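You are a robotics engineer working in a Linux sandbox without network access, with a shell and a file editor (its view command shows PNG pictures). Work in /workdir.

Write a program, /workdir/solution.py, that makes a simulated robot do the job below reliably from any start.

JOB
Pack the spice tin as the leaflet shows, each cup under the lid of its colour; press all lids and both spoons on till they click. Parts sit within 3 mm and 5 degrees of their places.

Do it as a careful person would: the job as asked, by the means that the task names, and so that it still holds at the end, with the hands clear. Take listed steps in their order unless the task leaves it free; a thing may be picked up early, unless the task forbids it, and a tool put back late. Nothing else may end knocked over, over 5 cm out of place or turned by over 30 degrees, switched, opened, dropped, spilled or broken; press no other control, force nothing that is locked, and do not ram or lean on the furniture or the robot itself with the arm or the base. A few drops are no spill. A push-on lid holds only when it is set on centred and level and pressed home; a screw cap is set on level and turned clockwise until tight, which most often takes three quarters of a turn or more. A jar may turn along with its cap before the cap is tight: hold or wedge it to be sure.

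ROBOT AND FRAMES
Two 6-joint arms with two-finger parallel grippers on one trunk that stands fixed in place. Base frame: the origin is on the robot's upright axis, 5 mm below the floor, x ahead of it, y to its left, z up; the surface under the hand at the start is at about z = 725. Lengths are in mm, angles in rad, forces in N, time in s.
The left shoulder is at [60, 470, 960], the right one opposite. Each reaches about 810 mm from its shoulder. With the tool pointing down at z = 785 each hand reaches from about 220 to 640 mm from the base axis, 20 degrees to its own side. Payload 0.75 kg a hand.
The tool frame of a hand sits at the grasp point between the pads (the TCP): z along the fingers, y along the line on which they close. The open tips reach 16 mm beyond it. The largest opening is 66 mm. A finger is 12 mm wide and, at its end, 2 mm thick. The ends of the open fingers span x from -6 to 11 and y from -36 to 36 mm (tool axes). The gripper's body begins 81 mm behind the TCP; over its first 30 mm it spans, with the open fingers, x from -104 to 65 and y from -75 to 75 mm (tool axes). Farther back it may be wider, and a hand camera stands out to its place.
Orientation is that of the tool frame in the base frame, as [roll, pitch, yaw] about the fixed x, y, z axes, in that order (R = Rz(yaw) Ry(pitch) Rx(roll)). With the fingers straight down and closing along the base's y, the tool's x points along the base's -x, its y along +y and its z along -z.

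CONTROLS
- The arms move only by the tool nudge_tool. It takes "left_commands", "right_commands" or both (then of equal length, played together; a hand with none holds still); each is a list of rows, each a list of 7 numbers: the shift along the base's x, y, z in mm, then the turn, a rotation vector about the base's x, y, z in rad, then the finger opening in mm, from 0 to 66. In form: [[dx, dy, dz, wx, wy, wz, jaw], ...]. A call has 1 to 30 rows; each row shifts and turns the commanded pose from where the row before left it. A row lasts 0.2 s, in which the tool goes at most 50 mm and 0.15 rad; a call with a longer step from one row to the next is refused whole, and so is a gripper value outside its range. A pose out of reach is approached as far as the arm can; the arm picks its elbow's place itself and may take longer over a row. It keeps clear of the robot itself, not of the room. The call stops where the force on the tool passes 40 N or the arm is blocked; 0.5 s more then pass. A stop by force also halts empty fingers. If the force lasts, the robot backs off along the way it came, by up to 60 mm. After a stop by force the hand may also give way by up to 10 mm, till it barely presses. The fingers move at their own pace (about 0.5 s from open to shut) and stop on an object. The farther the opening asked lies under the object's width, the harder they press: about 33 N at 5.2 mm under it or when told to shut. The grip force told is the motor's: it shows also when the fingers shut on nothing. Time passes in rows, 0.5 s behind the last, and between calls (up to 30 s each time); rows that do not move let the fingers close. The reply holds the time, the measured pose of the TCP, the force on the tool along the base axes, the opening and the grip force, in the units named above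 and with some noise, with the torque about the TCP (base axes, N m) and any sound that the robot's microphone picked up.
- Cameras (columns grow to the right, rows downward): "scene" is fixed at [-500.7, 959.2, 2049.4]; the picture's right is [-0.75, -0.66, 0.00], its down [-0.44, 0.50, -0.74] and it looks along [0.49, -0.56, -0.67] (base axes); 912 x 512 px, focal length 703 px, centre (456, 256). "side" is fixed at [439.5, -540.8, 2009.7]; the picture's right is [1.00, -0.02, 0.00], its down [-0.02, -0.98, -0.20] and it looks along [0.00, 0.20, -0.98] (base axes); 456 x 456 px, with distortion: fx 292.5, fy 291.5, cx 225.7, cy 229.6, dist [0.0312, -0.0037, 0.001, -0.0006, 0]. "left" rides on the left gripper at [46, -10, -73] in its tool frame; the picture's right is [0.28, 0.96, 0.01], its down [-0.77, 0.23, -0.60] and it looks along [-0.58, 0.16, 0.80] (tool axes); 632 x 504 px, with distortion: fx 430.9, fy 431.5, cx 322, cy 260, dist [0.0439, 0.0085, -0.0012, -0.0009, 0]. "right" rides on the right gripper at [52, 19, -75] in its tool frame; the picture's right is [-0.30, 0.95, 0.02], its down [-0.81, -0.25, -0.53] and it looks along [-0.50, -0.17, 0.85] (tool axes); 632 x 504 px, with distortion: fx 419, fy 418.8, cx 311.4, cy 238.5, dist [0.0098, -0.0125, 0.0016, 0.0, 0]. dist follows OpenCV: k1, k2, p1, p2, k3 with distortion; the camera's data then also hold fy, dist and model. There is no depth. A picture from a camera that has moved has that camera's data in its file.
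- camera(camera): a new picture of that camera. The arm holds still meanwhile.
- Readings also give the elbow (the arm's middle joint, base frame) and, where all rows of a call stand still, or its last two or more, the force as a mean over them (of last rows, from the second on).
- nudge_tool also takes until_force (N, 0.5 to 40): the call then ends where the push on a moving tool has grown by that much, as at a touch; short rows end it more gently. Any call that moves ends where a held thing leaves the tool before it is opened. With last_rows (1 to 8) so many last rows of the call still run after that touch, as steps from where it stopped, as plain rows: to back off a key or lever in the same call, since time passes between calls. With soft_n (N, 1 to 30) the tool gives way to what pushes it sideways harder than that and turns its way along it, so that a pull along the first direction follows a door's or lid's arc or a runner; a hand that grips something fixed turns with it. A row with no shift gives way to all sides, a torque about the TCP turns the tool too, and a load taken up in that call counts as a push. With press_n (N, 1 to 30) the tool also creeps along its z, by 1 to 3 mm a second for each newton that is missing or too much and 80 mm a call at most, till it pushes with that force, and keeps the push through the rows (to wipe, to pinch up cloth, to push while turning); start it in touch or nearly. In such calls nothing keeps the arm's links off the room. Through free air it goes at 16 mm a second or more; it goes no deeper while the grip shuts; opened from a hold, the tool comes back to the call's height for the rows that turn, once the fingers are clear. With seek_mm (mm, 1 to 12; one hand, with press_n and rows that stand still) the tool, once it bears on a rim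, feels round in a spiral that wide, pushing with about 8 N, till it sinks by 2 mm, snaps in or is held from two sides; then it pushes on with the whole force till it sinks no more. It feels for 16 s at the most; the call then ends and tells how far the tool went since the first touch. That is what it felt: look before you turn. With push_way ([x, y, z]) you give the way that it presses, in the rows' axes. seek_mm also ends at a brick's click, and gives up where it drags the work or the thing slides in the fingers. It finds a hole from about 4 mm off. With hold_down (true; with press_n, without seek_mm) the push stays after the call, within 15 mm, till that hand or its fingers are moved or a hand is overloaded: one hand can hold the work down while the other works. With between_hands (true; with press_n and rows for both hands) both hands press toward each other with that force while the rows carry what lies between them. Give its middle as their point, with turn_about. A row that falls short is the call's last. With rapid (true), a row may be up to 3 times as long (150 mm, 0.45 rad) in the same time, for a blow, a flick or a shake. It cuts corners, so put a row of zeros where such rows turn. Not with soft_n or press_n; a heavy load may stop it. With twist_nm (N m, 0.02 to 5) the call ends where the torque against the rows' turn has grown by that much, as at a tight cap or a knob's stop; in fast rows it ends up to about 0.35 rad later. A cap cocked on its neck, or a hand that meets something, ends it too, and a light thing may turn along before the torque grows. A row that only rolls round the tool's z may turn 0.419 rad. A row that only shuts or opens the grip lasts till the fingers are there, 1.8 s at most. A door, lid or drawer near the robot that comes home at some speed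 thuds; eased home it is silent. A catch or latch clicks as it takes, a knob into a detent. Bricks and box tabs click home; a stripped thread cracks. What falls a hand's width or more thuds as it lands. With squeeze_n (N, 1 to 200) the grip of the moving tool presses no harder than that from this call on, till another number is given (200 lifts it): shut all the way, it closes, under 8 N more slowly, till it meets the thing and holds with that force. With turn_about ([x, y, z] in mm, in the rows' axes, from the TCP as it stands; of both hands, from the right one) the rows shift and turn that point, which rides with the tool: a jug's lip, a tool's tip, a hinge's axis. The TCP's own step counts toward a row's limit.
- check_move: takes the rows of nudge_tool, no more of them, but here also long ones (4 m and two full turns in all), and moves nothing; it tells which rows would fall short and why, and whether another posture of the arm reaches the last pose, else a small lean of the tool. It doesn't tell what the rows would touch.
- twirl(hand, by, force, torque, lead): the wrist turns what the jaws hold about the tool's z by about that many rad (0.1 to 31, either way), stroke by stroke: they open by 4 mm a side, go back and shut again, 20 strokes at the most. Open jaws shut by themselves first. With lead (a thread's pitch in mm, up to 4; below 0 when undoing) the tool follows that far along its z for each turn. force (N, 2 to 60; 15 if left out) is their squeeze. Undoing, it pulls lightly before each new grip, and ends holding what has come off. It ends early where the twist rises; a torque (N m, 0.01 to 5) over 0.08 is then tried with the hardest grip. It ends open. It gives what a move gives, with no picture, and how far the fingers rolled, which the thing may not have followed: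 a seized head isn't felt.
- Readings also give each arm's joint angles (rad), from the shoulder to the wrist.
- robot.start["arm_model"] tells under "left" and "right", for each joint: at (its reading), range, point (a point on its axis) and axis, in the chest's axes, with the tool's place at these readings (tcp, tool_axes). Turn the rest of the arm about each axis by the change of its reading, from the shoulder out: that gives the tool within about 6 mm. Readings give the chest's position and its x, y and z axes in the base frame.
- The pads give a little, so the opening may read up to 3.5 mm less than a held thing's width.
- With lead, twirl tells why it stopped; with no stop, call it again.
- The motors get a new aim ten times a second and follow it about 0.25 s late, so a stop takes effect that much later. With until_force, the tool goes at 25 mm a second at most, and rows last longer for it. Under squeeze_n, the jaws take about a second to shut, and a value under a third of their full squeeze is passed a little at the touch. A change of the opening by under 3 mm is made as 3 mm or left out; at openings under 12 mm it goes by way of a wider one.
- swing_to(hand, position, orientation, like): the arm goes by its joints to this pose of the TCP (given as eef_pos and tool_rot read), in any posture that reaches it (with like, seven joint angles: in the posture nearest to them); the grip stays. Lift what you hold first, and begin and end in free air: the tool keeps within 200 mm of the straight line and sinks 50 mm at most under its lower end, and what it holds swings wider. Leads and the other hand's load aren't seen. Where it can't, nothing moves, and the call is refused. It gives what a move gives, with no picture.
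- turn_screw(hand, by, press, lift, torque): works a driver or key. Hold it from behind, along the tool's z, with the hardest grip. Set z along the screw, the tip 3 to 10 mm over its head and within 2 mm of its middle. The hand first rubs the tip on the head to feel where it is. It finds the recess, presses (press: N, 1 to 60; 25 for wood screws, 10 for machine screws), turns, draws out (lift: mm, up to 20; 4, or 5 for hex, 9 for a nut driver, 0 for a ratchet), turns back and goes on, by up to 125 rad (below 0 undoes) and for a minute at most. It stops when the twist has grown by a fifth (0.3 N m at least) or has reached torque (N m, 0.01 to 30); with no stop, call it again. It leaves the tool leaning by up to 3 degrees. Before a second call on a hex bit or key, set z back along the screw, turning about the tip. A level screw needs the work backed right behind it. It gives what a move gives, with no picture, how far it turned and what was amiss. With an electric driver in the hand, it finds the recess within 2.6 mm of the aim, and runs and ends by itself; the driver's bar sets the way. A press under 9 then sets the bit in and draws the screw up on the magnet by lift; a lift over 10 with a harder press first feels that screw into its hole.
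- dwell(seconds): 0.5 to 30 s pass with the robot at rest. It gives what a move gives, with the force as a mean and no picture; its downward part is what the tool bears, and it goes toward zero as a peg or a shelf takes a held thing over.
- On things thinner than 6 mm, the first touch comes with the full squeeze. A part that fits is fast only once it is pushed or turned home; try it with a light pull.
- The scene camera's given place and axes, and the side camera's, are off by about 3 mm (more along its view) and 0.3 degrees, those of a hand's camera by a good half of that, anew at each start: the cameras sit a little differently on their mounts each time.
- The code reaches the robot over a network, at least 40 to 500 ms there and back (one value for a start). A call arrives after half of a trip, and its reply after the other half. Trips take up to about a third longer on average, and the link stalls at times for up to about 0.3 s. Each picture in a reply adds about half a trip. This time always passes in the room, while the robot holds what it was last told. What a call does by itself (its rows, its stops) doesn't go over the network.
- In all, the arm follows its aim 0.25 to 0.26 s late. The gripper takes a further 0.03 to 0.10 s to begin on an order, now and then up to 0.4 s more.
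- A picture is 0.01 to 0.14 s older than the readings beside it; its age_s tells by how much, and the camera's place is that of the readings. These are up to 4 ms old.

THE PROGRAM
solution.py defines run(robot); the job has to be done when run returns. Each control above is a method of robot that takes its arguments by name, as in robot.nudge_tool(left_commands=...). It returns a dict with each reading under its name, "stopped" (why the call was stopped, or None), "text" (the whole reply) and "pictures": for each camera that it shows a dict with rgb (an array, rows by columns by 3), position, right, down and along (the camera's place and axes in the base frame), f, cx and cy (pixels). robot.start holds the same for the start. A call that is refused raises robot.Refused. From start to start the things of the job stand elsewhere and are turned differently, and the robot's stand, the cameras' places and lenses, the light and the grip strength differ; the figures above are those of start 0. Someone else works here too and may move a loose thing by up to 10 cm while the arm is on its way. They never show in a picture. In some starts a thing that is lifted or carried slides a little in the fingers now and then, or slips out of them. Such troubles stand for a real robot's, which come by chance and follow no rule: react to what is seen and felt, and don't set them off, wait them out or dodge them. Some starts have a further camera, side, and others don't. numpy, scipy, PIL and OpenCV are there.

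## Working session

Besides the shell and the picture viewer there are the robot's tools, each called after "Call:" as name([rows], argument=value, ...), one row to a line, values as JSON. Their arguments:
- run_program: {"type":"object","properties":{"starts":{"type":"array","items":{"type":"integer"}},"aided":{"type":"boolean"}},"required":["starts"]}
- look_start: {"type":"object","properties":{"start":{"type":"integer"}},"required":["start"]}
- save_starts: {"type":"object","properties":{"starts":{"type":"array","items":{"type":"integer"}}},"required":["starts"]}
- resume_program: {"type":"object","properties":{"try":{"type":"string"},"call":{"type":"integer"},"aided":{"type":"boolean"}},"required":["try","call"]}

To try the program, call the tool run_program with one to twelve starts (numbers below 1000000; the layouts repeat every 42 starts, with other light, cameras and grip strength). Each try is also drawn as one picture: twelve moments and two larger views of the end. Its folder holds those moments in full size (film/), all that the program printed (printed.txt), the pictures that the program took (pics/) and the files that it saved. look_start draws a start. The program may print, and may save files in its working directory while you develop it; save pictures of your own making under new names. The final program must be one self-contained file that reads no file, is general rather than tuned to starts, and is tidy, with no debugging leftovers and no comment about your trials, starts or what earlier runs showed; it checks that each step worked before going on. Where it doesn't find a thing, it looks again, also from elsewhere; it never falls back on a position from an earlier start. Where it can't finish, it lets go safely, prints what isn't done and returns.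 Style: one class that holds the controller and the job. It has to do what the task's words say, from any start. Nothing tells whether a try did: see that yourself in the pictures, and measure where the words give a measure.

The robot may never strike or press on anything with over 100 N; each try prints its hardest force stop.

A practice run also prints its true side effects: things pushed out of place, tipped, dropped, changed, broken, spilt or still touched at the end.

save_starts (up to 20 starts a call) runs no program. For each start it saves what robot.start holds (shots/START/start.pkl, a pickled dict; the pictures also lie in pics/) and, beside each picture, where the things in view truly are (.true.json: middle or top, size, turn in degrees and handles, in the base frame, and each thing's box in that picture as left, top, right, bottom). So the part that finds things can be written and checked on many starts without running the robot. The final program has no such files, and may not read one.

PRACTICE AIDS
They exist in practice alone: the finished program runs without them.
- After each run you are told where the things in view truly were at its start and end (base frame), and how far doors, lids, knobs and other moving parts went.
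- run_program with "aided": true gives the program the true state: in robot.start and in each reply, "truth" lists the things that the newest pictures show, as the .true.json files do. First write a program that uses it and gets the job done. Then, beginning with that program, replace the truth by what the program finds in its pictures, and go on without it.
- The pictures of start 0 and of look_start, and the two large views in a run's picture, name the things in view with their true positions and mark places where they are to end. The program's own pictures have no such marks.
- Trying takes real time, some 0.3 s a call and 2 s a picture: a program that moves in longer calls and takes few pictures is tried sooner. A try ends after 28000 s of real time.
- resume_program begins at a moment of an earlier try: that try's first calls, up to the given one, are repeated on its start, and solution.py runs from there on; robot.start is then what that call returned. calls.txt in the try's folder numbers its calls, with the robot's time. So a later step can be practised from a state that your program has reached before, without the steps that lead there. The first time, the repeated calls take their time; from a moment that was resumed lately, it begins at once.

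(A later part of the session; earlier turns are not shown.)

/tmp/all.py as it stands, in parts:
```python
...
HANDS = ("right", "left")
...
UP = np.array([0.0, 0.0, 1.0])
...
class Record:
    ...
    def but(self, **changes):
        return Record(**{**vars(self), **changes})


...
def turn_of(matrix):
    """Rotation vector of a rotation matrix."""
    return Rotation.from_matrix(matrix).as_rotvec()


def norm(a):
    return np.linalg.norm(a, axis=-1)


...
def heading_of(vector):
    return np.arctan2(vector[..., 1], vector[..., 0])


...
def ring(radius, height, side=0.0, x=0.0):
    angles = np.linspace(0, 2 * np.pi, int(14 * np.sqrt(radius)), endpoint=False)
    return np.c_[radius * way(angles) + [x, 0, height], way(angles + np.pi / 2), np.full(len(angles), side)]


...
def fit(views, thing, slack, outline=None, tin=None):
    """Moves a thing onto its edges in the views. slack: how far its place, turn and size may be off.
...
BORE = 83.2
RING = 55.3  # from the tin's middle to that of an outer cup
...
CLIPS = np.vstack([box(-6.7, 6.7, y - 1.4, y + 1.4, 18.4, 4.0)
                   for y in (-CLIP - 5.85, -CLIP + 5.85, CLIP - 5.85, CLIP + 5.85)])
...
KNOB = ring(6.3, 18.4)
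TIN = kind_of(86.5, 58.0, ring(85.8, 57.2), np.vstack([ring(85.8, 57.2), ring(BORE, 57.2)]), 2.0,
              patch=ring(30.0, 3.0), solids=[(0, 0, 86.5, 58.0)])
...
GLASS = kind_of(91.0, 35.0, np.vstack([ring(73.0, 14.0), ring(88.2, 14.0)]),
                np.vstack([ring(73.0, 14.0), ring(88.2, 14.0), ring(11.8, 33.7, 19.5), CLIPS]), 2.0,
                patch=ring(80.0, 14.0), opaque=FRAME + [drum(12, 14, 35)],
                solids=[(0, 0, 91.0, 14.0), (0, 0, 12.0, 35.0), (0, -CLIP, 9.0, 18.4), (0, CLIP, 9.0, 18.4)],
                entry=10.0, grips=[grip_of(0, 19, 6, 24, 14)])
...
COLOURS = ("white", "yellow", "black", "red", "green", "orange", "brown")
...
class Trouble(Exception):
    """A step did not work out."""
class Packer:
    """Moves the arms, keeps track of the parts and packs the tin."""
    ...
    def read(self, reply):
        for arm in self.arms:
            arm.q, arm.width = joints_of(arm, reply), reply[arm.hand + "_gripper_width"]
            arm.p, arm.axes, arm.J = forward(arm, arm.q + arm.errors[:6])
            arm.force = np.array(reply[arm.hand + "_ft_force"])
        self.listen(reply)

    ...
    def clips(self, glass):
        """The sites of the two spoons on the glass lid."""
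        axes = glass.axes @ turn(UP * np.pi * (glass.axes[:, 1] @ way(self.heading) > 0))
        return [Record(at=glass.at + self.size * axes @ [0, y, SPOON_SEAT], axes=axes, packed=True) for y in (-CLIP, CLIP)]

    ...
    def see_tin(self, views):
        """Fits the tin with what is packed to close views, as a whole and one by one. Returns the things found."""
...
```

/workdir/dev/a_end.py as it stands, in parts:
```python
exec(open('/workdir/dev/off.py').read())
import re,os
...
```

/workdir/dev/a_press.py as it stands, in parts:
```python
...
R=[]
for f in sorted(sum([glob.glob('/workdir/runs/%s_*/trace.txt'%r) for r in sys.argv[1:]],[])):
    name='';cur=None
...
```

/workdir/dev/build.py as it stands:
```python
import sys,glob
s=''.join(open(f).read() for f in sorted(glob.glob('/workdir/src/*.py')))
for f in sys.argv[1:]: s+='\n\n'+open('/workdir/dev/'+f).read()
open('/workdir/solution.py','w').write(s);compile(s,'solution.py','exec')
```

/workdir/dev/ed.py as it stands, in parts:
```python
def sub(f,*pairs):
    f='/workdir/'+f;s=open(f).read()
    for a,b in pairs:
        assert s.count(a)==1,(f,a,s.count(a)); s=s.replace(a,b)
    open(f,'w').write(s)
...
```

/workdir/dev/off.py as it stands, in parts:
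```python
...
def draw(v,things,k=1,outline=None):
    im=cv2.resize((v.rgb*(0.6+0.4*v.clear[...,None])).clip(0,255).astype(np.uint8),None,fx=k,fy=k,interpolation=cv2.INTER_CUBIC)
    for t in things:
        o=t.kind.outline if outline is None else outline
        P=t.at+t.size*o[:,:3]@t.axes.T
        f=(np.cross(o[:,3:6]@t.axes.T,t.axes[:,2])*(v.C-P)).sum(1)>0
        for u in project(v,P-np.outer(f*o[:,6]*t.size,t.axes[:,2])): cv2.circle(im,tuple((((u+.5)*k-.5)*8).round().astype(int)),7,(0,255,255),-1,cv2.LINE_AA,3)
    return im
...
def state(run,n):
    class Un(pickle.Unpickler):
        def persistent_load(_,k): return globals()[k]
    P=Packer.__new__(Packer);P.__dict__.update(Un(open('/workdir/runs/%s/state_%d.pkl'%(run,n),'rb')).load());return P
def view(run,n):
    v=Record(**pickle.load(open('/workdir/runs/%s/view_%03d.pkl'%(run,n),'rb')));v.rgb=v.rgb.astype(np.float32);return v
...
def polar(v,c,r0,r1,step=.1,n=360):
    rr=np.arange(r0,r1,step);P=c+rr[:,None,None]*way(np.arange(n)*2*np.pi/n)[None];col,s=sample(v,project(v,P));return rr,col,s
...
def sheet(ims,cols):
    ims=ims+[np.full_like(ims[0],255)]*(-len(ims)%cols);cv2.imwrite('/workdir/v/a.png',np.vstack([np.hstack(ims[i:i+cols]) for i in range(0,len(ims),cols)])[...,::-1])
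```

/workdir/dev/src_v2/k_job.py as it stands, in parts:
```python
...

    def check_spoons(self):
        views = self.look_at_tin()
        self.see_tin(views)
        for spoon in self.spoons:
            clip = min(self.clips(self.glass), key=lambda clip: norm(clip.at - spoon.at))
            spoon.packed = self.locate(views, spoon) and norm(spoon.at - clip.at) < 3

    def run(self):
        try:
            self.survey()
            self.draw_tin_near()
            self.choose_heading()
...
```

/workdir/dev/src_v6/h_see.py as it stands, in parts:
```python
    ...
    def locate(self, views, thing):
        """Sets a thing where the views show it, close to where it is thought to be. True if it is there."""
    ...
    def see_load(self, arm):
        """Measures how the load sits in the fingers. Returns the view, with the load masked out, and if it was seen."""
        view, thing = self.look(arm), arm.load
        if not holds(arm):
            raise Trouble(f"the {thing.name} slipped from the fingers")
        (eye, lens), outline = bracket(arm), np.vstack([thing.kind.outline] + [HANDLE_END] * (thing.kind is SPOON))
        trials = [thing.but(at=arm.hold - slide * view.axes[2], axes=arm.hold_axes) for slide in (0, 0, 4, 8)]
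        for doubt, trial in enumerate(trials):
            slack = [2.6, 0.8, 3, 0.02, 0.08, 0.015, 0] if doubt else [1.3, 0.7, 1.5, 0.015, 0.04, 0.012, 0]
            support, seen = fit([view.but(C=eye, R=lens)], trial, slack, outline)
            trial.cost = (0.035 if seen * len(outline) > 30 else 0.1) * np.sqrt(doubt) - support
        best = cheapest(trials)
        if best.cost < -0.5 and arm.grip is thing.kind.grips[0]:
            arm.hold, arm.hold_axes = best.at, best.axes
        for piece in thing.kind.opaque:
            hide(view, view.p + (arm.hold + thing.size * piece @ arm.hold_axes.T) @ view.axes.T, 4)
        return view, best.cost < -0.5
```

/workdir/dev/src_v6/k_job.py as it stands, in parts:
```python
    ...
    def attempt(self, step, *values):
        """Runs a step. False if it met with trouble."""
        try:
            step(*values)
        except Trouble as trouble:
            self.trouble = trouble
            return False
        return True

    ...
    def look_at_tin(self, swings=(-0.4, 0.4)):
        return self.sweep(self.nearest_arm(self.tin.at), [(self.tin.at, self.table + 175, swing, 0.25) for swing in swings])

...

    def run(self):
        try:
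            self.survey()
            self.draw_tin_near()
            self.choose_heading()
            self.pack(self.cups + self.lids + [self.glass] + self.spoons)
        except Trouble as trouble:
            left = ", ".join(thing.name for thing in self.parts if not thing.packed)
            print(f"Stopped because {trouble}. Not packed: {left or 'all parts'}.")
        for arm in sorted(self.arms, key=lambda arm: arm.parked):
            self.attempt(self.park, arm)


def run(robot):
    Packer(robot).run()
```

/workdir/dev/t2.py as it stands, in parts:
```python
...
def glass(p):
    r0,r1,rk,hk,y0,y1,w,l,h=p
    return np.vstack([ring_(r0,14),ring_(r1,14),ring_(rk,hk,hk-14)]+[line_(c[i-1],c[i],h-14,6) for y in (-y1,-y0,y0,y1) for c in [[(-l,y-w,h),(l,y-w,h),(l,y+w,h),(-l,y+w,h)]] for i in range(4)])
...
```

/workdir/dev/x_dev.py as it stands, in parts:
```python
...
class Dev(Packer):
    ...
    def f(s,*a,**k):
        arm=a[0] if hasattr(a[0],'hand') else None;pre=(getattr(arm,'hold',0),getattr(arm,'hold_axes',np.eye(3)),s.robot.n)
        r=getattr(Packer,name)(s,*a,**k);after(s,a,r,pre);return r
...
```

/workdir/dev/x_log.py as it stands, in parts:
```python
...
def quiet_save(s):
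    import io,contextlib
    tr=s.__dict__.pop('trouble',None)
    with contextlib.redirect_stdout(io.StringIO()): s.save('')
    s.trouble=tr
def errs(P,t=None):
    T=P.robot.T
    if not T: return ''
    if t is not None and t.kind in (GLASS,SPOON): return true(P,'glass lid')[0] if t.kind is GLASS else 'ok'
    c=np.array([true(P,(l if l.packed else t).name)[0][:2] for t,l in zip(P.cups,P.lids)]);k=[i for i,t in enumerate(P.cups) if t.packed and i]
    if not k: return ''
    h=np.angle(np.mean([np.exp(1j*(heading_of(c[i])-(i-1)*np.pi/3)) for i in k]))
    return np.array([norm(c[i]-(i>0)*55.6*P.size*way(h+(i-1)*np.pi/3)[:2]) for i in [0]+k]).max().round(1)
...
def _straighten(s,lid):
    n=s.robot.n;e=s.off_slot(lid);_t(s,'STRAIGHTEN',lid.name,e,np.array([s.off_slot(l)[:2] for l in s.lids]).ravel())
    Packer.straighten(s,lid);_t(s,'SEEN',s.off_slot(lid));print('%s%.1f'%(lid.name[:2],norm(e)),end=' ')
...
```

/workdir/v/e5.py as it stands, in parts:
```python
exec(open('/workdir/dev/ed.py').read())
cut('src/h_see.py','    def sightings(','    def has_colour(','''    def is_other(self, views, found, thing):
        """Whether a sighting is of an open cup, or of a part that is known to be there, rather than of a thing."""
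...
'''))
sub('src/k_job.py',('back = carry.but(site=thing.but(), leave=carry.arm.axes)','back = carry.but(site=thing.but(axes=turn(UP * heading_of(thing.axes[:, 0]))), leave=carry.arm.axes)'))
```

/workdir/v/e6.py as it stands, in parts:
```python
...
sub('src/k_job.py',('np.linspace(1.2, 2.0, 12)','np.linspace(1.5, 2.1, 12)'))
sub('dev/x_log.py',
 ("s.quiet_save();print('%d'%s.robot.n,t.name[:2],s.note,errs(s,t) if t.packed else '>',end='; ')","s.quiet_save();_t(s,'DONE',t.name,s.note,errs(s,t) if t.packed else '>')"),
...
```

```bash
cd /workdir && cat > dev/a_twist.py <<'E'
exec(open('/workdir/dev/off.py').read())
import re
rows=[];ims=[]
for d in sorted(glob.glob('/workdir/runs/05[0-7]_*/trace.txt')):
    run=d.split('/')[-2];tr=open(d).read()
    H=re.findall(r'(\d+) HOLD glass lid w \S+ \[(.*?)\]',tr)
    if not H: continue
    P=state(run,int(re.findall(r'(\d+) DONE',tr)[-1]));Q=state(run,int(re.findall(r'(\d+) DONE glass',tr)[-1]))
    if not P.spoons[0].packed: continue
    v=view(run,int(H[-1][0]));arm=Q.arms[HANDS.index(v.hand)];w=lambda a:(np.degrees(a)+45)%90-45
    g=Q.glass.but(at=v.p+v.axes@arm.hold,axes=v.axes@arm.hold_axes);h=g.but()
    s,n=fit([v],h,[.3,.3,.3,0,0,.04,0],CLIPS)
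    e=w(heading_of(P.glass.axes[:,0])-P.heading);tw=np.degrees(turn_of(h.axes@g.axes.T)[2])
    rows.append((e,tw,s,n,float(H[-1][1].split()[2])))
    if abs(e)>1.3 or abs(tw)>1.3: print(run,'final %.1f twist %.1f sup %.2f seen %.2f slide %.1f'%rows[-1]);ims.append(cv2.resize(draw(v,[h],outline=CLIPS)[:300],None,fx=.8,fy=.8,interpolation=cv2.INTER_AREA))
R=np.array(rows);print(len(R),'sd',R[:,0].std(),'seen>.25',(R[:,3]>.25).mean());ok=(R[:,2]>.6)&(R[:,3]>.25);print(ok.mean(),R[ok,0].std(),(R[ok,0]-R[ok,1]).std(),np.abs(R[ok,0]-R[ok,1]).max())
sheet(ims[:12],3)
E
python dev/a_twist.py
```

```text
Traceback (most recent call last):
  File "/workdir/dev/a_twist.py", line 8, in <module>
    P=state(run,int(re.findall(r'(\d+) DONE',tr)[-1]));Q=state(run,int(re.findall(r'(\d+) DONE glass',tr)[-1]))
                    ~~~~~~~~~~~~~~~~~~~~~~~~~~~~^^^^
IndexError: list index out of range
```

```bash
cd /workdir && sed -i "s/    if not H: continue/    if not H or 'DONE glass' not in tr: continue/" dev/a_twist.py && python dev/a_twist.py
```

```text
051_start64 final -3.6 twist -2.9 sup 0.91 seen 0.59 slide 5.9
052_start58 final -1.6 twist 0.0 sup 0.00 seen 0.00 slide -0.0
054_start109 final 1.9 twist 2.5 sup 0.86 seen 0.79 slide 2.9
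055_start156 final 2.9 twist 2.9 sup 0.89 seen 0.50 slide 0.0
057_start149 final -1.8 twist -0.0 sup 0.98 seen 1.00 slide 0.1
057_start188 final 2.2 twist 0.0 sup 0.00 seen 0.00 slide 6.5
057_start189 final -1.7 twist -1.0 sup 0.95 seen 1.00 slide 3.3
67 sd 0.9117383215791263 seen>.25 0.8656716417910447
0.8059701492537313 0.9143278075452159 0.5797905928076652 1.8309706143821842
```

View /workdir/v/a.png

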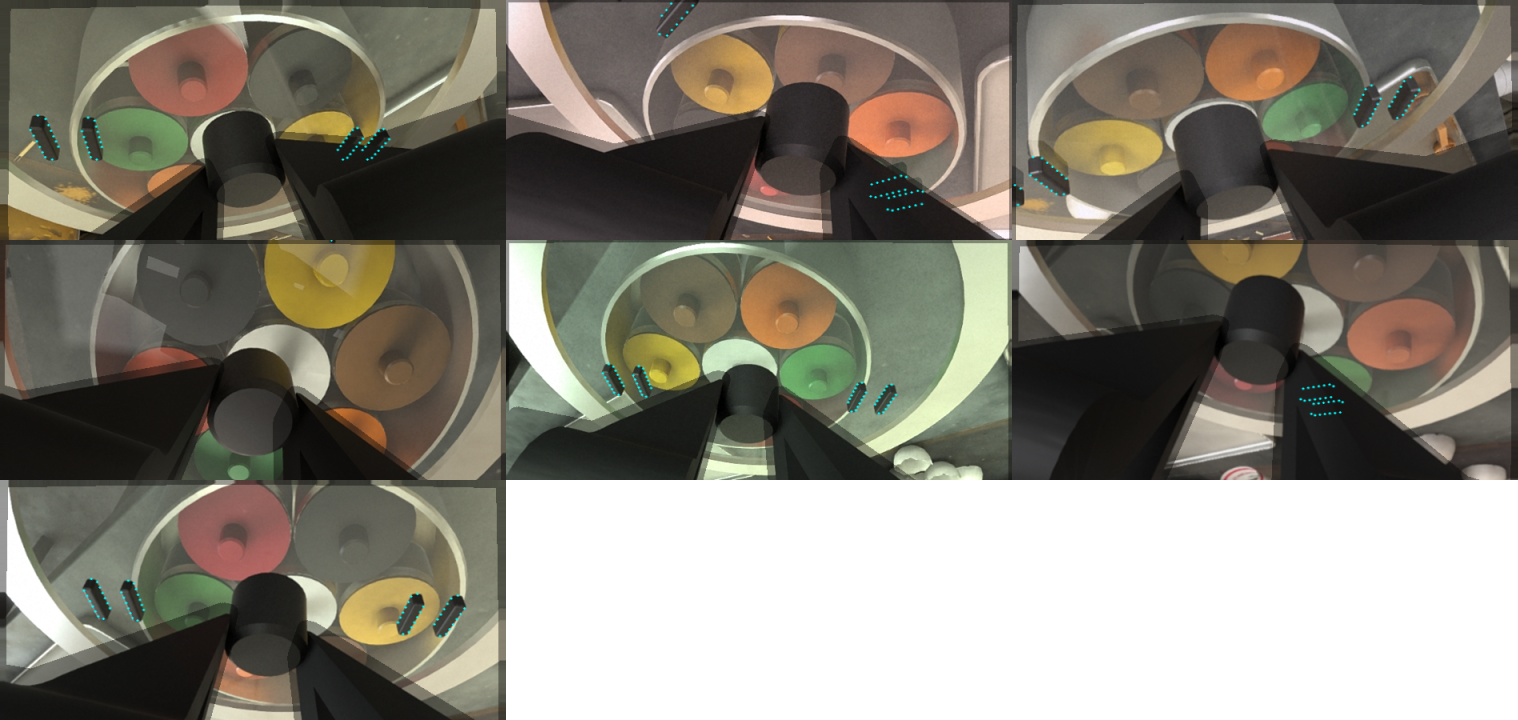

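```bash
cd /workdir && cat > /tmp/e1.py <<'E'
exec(open('/workdir/dev/ed.py').read())
sub('src/h_see.py',('''        for piece in thing.kind.opaque:
''','''        if thing.kind is GLASS:  # only its clips tell how it has turned
            held = thing.but(at=view.p + view.axes @ arm.hold, axes=view.axes @ arm.hold_axes)
            support, seen = fit([view], held, [0.3, 0.3, 0.3, 0, 0, 0.04, 0], CLIPS)
            if support > 0.7 and seen > 0.25:
                arm.hold_axes = view.axes.T @ held.axes
        for piece in thing.kind.opaque:
'''))
sub('src/k_job.py',('''            self.trouble = trouble
            return False''','''            self.trouble = trouble
            print(f"Setback: {trouble}.")
            return False'''),
('''    def run(self):
''','''    def check_spoons(self):
        """Takes a last look at the closed tin."""
        views = self.look_at_tin()
        self.see_tin(views)
        for spoon, clip in zip(self.spoons, self.clips(self.glass)):
            spoon.packed = self.locate(views, spoon) and norm(spoon.at - clip.at) < 3
        if not all(spoon.packed for spoon in self.spoons):
            raise Trouble("a spoon does not show in its clip")

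    def run(self):
'''),
('''[self.glass] + self.spoons)
        except''','''[self.glass] + self.spoons)
            self.check_spoons()
        except'''))
sub('dev/x_log.py',("def run(robot):",'''def _check(s):
    try: Packer.check_spoons(s)
    finally:
        s.quiet_save();print('spoons',*['%s %.1f'%(g.axes.T@(t.at-g.at),turn_of(g.axes.T@t.axes)[2]*57.3) for t,g in zip(s.spoons,s.clips(s.glass))],'cups',errs(s),'glass %.1f'%((np.degrees(heading_of(s.glass.axes[:,0])-s.heading)+45)%90-45))
Dev.check_spoons=_check
_print=print
def print(*a,**k):
    if not (a and str(a[0]).startswith('Setback')): _print(*a,**k)
def run(robot):'''))
E
python /tmp/e1.py && python dev/build.py x_dev.py x_log.py && cat > dev/a_margin.py <<'E'
exec(open('/workdir/dev/off.py').read())
import re
R=[];S=[]
for d in sorted(glob.glob('/workdir/runs/%s_*/trace.txt'%sys.argv[1])):
    run=d.split('/')[-2];tr=open(d).read()
    if 'DONE glass' not in tr: continue
    P=state(run,int(re.findall(r'(\d+) DONE',tr)[-1]))
    if not P.spoons[0].packed: continue
    c=np.array([complex(*(t.at-P.tin.at)[:2]) for t in P.cups])+(.38+.21j);k=np.r_[0,np.exp(1j*np.pi/3*np.arange(6))]*RING*P.size
    e=lambda h:np.abs(c-k*np.exp(1j*h)).max();g=P.heading+(heading_of(P.glass.axes[:,0])-P.heading+np.pi/4)%(np.pi/2)-np.pi/4
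    R.append([e(P.heading),e(np.angle(c[1])),max(e(np.angle(c[i]/k[i])) for i in range(1,7)),e(g),np.mean([e(P.heading+x)<3 for x in np.radians(np.linspace(-2.5,2.5,21))]),tr.count('STRAIGHTEN')])
    L=tr.split('\n')
    for i,l in enumerate(L):
        if 'STRAIGHTEN' in l:
            j=COLOURS.index(l.split()[2]);n=[x for x in L[i:] if 'SEEN' in x or ' SEE ' in x];m=[a for a,x in enumerate(n) if 'SEEN' in x]
            if m: S.append(float(re.findall(r'\[(.*?)\]',n[m[0]+1])[-1].split()[j]))
R=np.array(R);print(len(R),'best/yellow/anycup/glass/5deg/n');print(R.mean(0),R.max(0),(R>3).mean(0),sep='\n');print('after straighten',len(S),np.percentile(S,[25,50,75,90,100]))
E
python dev/a_margin.py '05[2-7]'
```

```text
55 best/yellow/anycup/glass/5deg/n
[1.7  2.12 2.45 2.02 0.71 1.53]
[2.26 3.55 3.89 3.38 0.95 5.  ]
[0.   0.09 0.15 0.11 0.   0.05]
after straighten 84 [0.3  0.6  0.93 1.3  2.2 ]
```

```bash
cd /workdir && python - <<'E'
exec(open('/workdir/dev/off.py').read())
import re
D=[];ims=[]
for l in open('/workdir/v/t057.txt'):
    v=np.array(l.split(),float);run='057_start%d'%v[0];n=int(re.findall(r'-(\d+) tidy',open(f'/workdir/runs/{run}/printed.txt').read())[-1])
    P=state(run,n);ns=sorted(x for x in (int(f.split('_')[-1][:-4]) for f in glob.glob(f'/workdir/runs/{run}/view_*.pkl')) if x<=n)[-2:];V=[view(run,k) for k in ns]
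    tr=v[3:17].reshape(7,2)-v[1:3];true_tin=np.mean([c.at[:2] for c in P.cups],0)-tr.mean(0);out=[P.tin.at[:2]-true_tin]
    for o in (TIN.outline,TIN.mark,ring(BORE,57.2)):
        t=P.tin.but();s=fit(V,t,[1,1,0,0,0,0,.004],o);out.append(t.at[:2]-true_tin)
    k=[]
    for lid in P.lids:
        t=lid.but();fit(V,t,[1,1,0,0,0,0,.01],KNOB);k.append((t.at-lid.at)[:2])
    out+=[np.mean(k,0),np.mean([(w.C-P.tin.at)[:2] for w in V],0).round()];D.append(np.concatenate(out));print(run[-3:],*out)
    if len(ims)<3:
        rr,col,s=polar(V[0],P.tin.at+UP*57.2*P.size,78*P.size,92*P.size,.1*P.size,720);ims.append(col[:140].clip(0,255).astype(np.uint8))
print(np.mean(D,0));print(np.std(D,0));sheet(ims,1)
E
```

```text
180 [0.35 0.41] [0.35 0.39] [-0.31 -0.11] [0.37 0.34] [-0.24 -0.29] [-115.  -91.]
181 [0.21 0.06] [0.15 0.03] [-0.34 -0.04] [0.05 0.68] [-0.23 -0.15] [-120.  -87.]
182 [ 0.73 -0.13] [ 0.71 -0.12] [-0.76 -1.07] [ 0.6  -0.01] [-0.32 -0.22] [-142.  -83.]
183 [0.55 0.62] [0.55 0.65] [-0.02 -1.07] [0.44 0.65] [-0.23 -0.56] [-112. -123.]
184 [0.1  0.26] [0.09 0.21] [-0.45 -0.73] [0.33 0.5 ] [-0.22 -0.3 ] [-119.  -94.]
185 [-0.03  0.39] [-0.02  0.4 ] [-0.69 -0.32] [-0.05  0.46] [-0.21 -0.32] [-125. -144.]
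186 [0.98 0.34] [0.93 0.4 ] [0.11 0.06] [0.77 0.63] [-0.3 -0.2] [-120.  -92.]
187 [0.76 0.34] [0.75 0.34] [-0.3  -0.99] [0.72 0.34] [-0.27 -0.27] [-131.  -82.]
188 [-0.18  0.65] [-0.14  0.52] [-0.41  0.18] [0.28 0.76] [-0.18 -0.26] [-117. -131.]
189 [ 0.56 -0.91] [ 0.58 -0.59] [1.32 1.13] [ 0.53 -0.66] [-0.22 -0.36] [-114.  -92.]
190 [0.6  0.29] [0.39 0.34] [-0.37 -1.33] [1.17 0.14] [-0.26 -0.2 ] [-166.  -57.]
149 [-0.19  0.26] [-0.18  0.26] [-0.77 -0.52] [-0.16  0.22] [-0.33 -0.3 ] [-140.  -94.]
[   0.37    0.21    0.35    0.24   -0.25   -0.4     0.42    0.34   -0.25   -0.29 -126.75  -97.5 ]
[ 0.37  0.4   0.35  0.32  0.54  0.67  0.36  0.38  0.04  0.1  15.09 22.85]
```

```bash
cd /workdir && ls && ls dev dev/src* && wc -l dev/src/*.py solution.py && cat dev/build.py
```

```text
dev
pics
runs
shots
solution.py
src
start0
v
dev:
a_area.py
a_col.py
a_col2.py
a_end.py
a_fric.py
a_last.py
a_leaf.py
a_lean.py
a_margin.py
a_meas.py
a_plan.py
a_press.py
a_ring.py
a_spoon.py
a_str.py
a_str2.py
a_twist.py
a_white.py
ba0.py
build.py
ed.py
final_v6.py
fing.py
fing2.py
fing3.py
fit0.py
kp.py
lib0.py
mock.py
off.py
plot.py
src_v0
src_v1
src_v2
src_v3
src_v4
src_v5
src_v6
t1.py
t2.py
t3.py
t4.py
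t5.py
t6.py
t7.py
tomo.py
top.py
x_chk.py
x_cups.py
x_dev.py
x_fric.py
x_glass.py
x_id.py
x_in.py
x_job.py
x_lid.py
x_log.py
x_spoon.py
x_str.py
x_surv.py
x_surv2.py
x_t.py

dev/src_v0:
a_head.py
b_geom.py
c_calib.py

dev/src_v1:
a_head.py
b_geom.py
c_calib.py
d_vision.py
e_parts.py
g_control.py
h_see.py
i_plan.py
j_skills.py
k_job.py

dev/src_v2:
a_head.py
b_geom.py
c_calib.py
d_vision.py
e_parts.py
g_control.py
h_see.py
i_plan.py
j_skills.py
k_job.py

dev/src_v3:
a_head.py
b_geom.py
c_calib.py
d_vision.py
e_parts.py
g_control.py
h_see.py
i_plan.py
j_skills.py
k_job.py

dev/src_v4:
a_head.py
b_geom.py
c_calib.py
d_vision.py
e_parts.py
g_control.py
h_see.py
i_plan.py
j_skills.py
k_job.py

dev/src_v5:
a_head.py
b_geom.py
c_calib.py
d_vision.py
e_parts.py
g_control.py
h_see.py
i_plan.py
j_skills.py
k_job.py

dev/src_v6:
a_head.py
b_geom.py
c_calib.py
d_vision.py
e_parts.py
g_control.py
h_see.py
i_plan.py
j_skills.py
k_job.py
 1719 solution.py
 1719 totalwc: 'dev/src/*.py': No such file or directory
```

```bash
cd /workdir && cat dev/src/k_job.py 2>/dev/null || cat src/k_job.py
```

```text
    # ------------------------------------------------------------ the job

    def attempt(self, step, *values):
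        """Runs a step. False if it met with trouble."""
        try:
            step(*values)
        except Trouble as trouble:
            self.trouble = trouble
            print(f"Setback: {trouble}.")
            return False
        return True

    def draw_tin_near(self):
        for _ in range(3):
            place = self.place_for_tin()
            if self.glass.packed or norm(place - self.tin.at) < 8:
                return
            self.attempt(self.drag_tin, place - excess(place - self.tin.at, SHIFT))

    def set_aside(self, back):
        """Puts the load back where it was taken, or else on a free spot, or else on whatever is under it."""
        arm = back.arm
        for spot in [back.site.at, *self.resting_spots(arm.load, arm, arm)]:
            if holds(arm):
                self.attempt(self.put, back.but(site=back.site.but(at=spot)))
        site = back.site.but(at=np.r_[load_place(arm)[:2], self.table])
        if holds(arm):
            self.attempt(self.guide, arm, arm.hold, site.at, arm.axes, range(120, -1, -4), 3.0)
        if arm.load:
            self.release(arm, site)

    def transfer(self, thing):
        """Brings a part to its place, or a stage nearer to it."""
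        carry = cheapest(self.plans(thing, self.goals(thing)))
        if carry.cost > AWKWARD:
            self.draw_tin_near()
            carry = cheapest(self.plans(thing, self.goals(thing)))
        if carry.cost > HOPELESS:
            raise Trouble(f"the {thing.name} cannot be reached")
        if thing is self.glass:
            self.tidy()
        self.grasp(thing, carry)
        back = carry.but(site=thing.but(axes=turn(UP * heading_of(thing.axes[:, 0]))), leave=carry.arm.axes)
        for leeway in (-0.8, -0.2, 2.0):
            if holds(carry.arm):
                self.attempt(self.put, carry, leeway)
        if carry.arm.load:
            thing.failed_with.append(carry.arm)
            self.set_aside(back)
            self.review()
            self.seek(thing)
        elif thing.packed and thing.kind is CUP and thing not in self.review([0.0]) and thing not in self.review():
            thing.packed = False
            self.seek(thing)
            thing.packed = bool(norm(thing.at - self.goals(thing)[0].at) < 3 and thing.axes[2, 2] > 0.999)

    def pack(self, things):
        for thing in things:
            for _ in range(10):
                if not thing.packed:
                    self.attempt(self.transfer, thing)
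            if not thing.packed:
                raise self.trouble

    def look_at_tin(self, swings=(-0.4, 0.4)):
        return self.sweep(self.nearest_arm(self.tin.at), [(self.tin.at, self.table + 175, swing, 0.25) for swing in swings])

    def review(self, swings=(-0.4, 0.4)):
        """Looks the tin over. Returns the things found."""
        found = self.see_tin(self.look_at_tin(swings))
        if not found:
            self.seek(self.tin)
            found = self.see_tin(self.look_at_tin())
        return found

    def off_slot(self, lid):
        return (lid.at - self.slot(self.lids.index(lid))) * [1, 1, 0]

    def straighten(self, lid):
        """Shuts the fingers on a closed cup's knob with their middle over its slot, which draws the cup there."""
        opening, askew = NUDGE.width + NUDGE.room, norm(np.cross(POSES[:, :, 1], self.off_slot(lid)))
        arm, axes = self.best_pose(self.grip_point(NUDGE, lid, POSES), lid, opening, 10 * askew ** 2)
        self.inspect(arm, lid, self.grip_point(NUDGE, lid, axes), axes)
        across = axes[:, 1]
        home = self.grip_point(NUDGE, lid, axes) - self.off_slot(lid) @ across * across
        if any(abs(self.reach_for(arm, lid, axes, home, opening) @ across) < tolerance for tolerance in (0.5, 0.7, 1.0)):
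            self.set_jaws(arm, NUDGE.width - 9)
            self.set_jaws(arm, opening)
        self.rise(arm, 40)

    def tidy(self):
        """Eases cups that stand off their slots back to them."""
        for tolerance in np.linspace(1.5, 2.1, 12):
            self.review()
            lid = max(self.lids, key=lambda lid: norm(self.off_slot(lid)))
            if norm(self.off_slot(lid)) < tolerance:
                return
            self.attempt(self.straighten, lid)

    def check_spoons(self):
        """Takes a last look at the closed tin."""
        views = self.look_at_tin()
        self.see_tin(views)
        for spoon, clip in zip(self.spoons, self.clips(self.glass)):
            spoon.packed = self.locate(views, spoon) and norm(spoon.at - clip.at) < 3
        if not all(spoon.packed for spoon in self.spoons):
            raise Trouble("a spoon does not show in its clip")

    def run(self):
        try:
            self.survey()
            self.draw_tin_near()
            self.choose_heading()
            self.pack(self.cups + self.lids + [self.glass] + self.spoons)
            self.check_spoons()
        except Trouble as trouble:
            left = ", ".join(thing.name for thing in self.parts if not thing.packed)
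            print(f"Stopped because {trouble}. Not packed: {left or 'all parts'}.")
        for arm in sorted(self.arms, key=lambda arm: arm.parked):
            self.attempt(self.park, arm)


def run(robot):
    Packer(robot).run()
```

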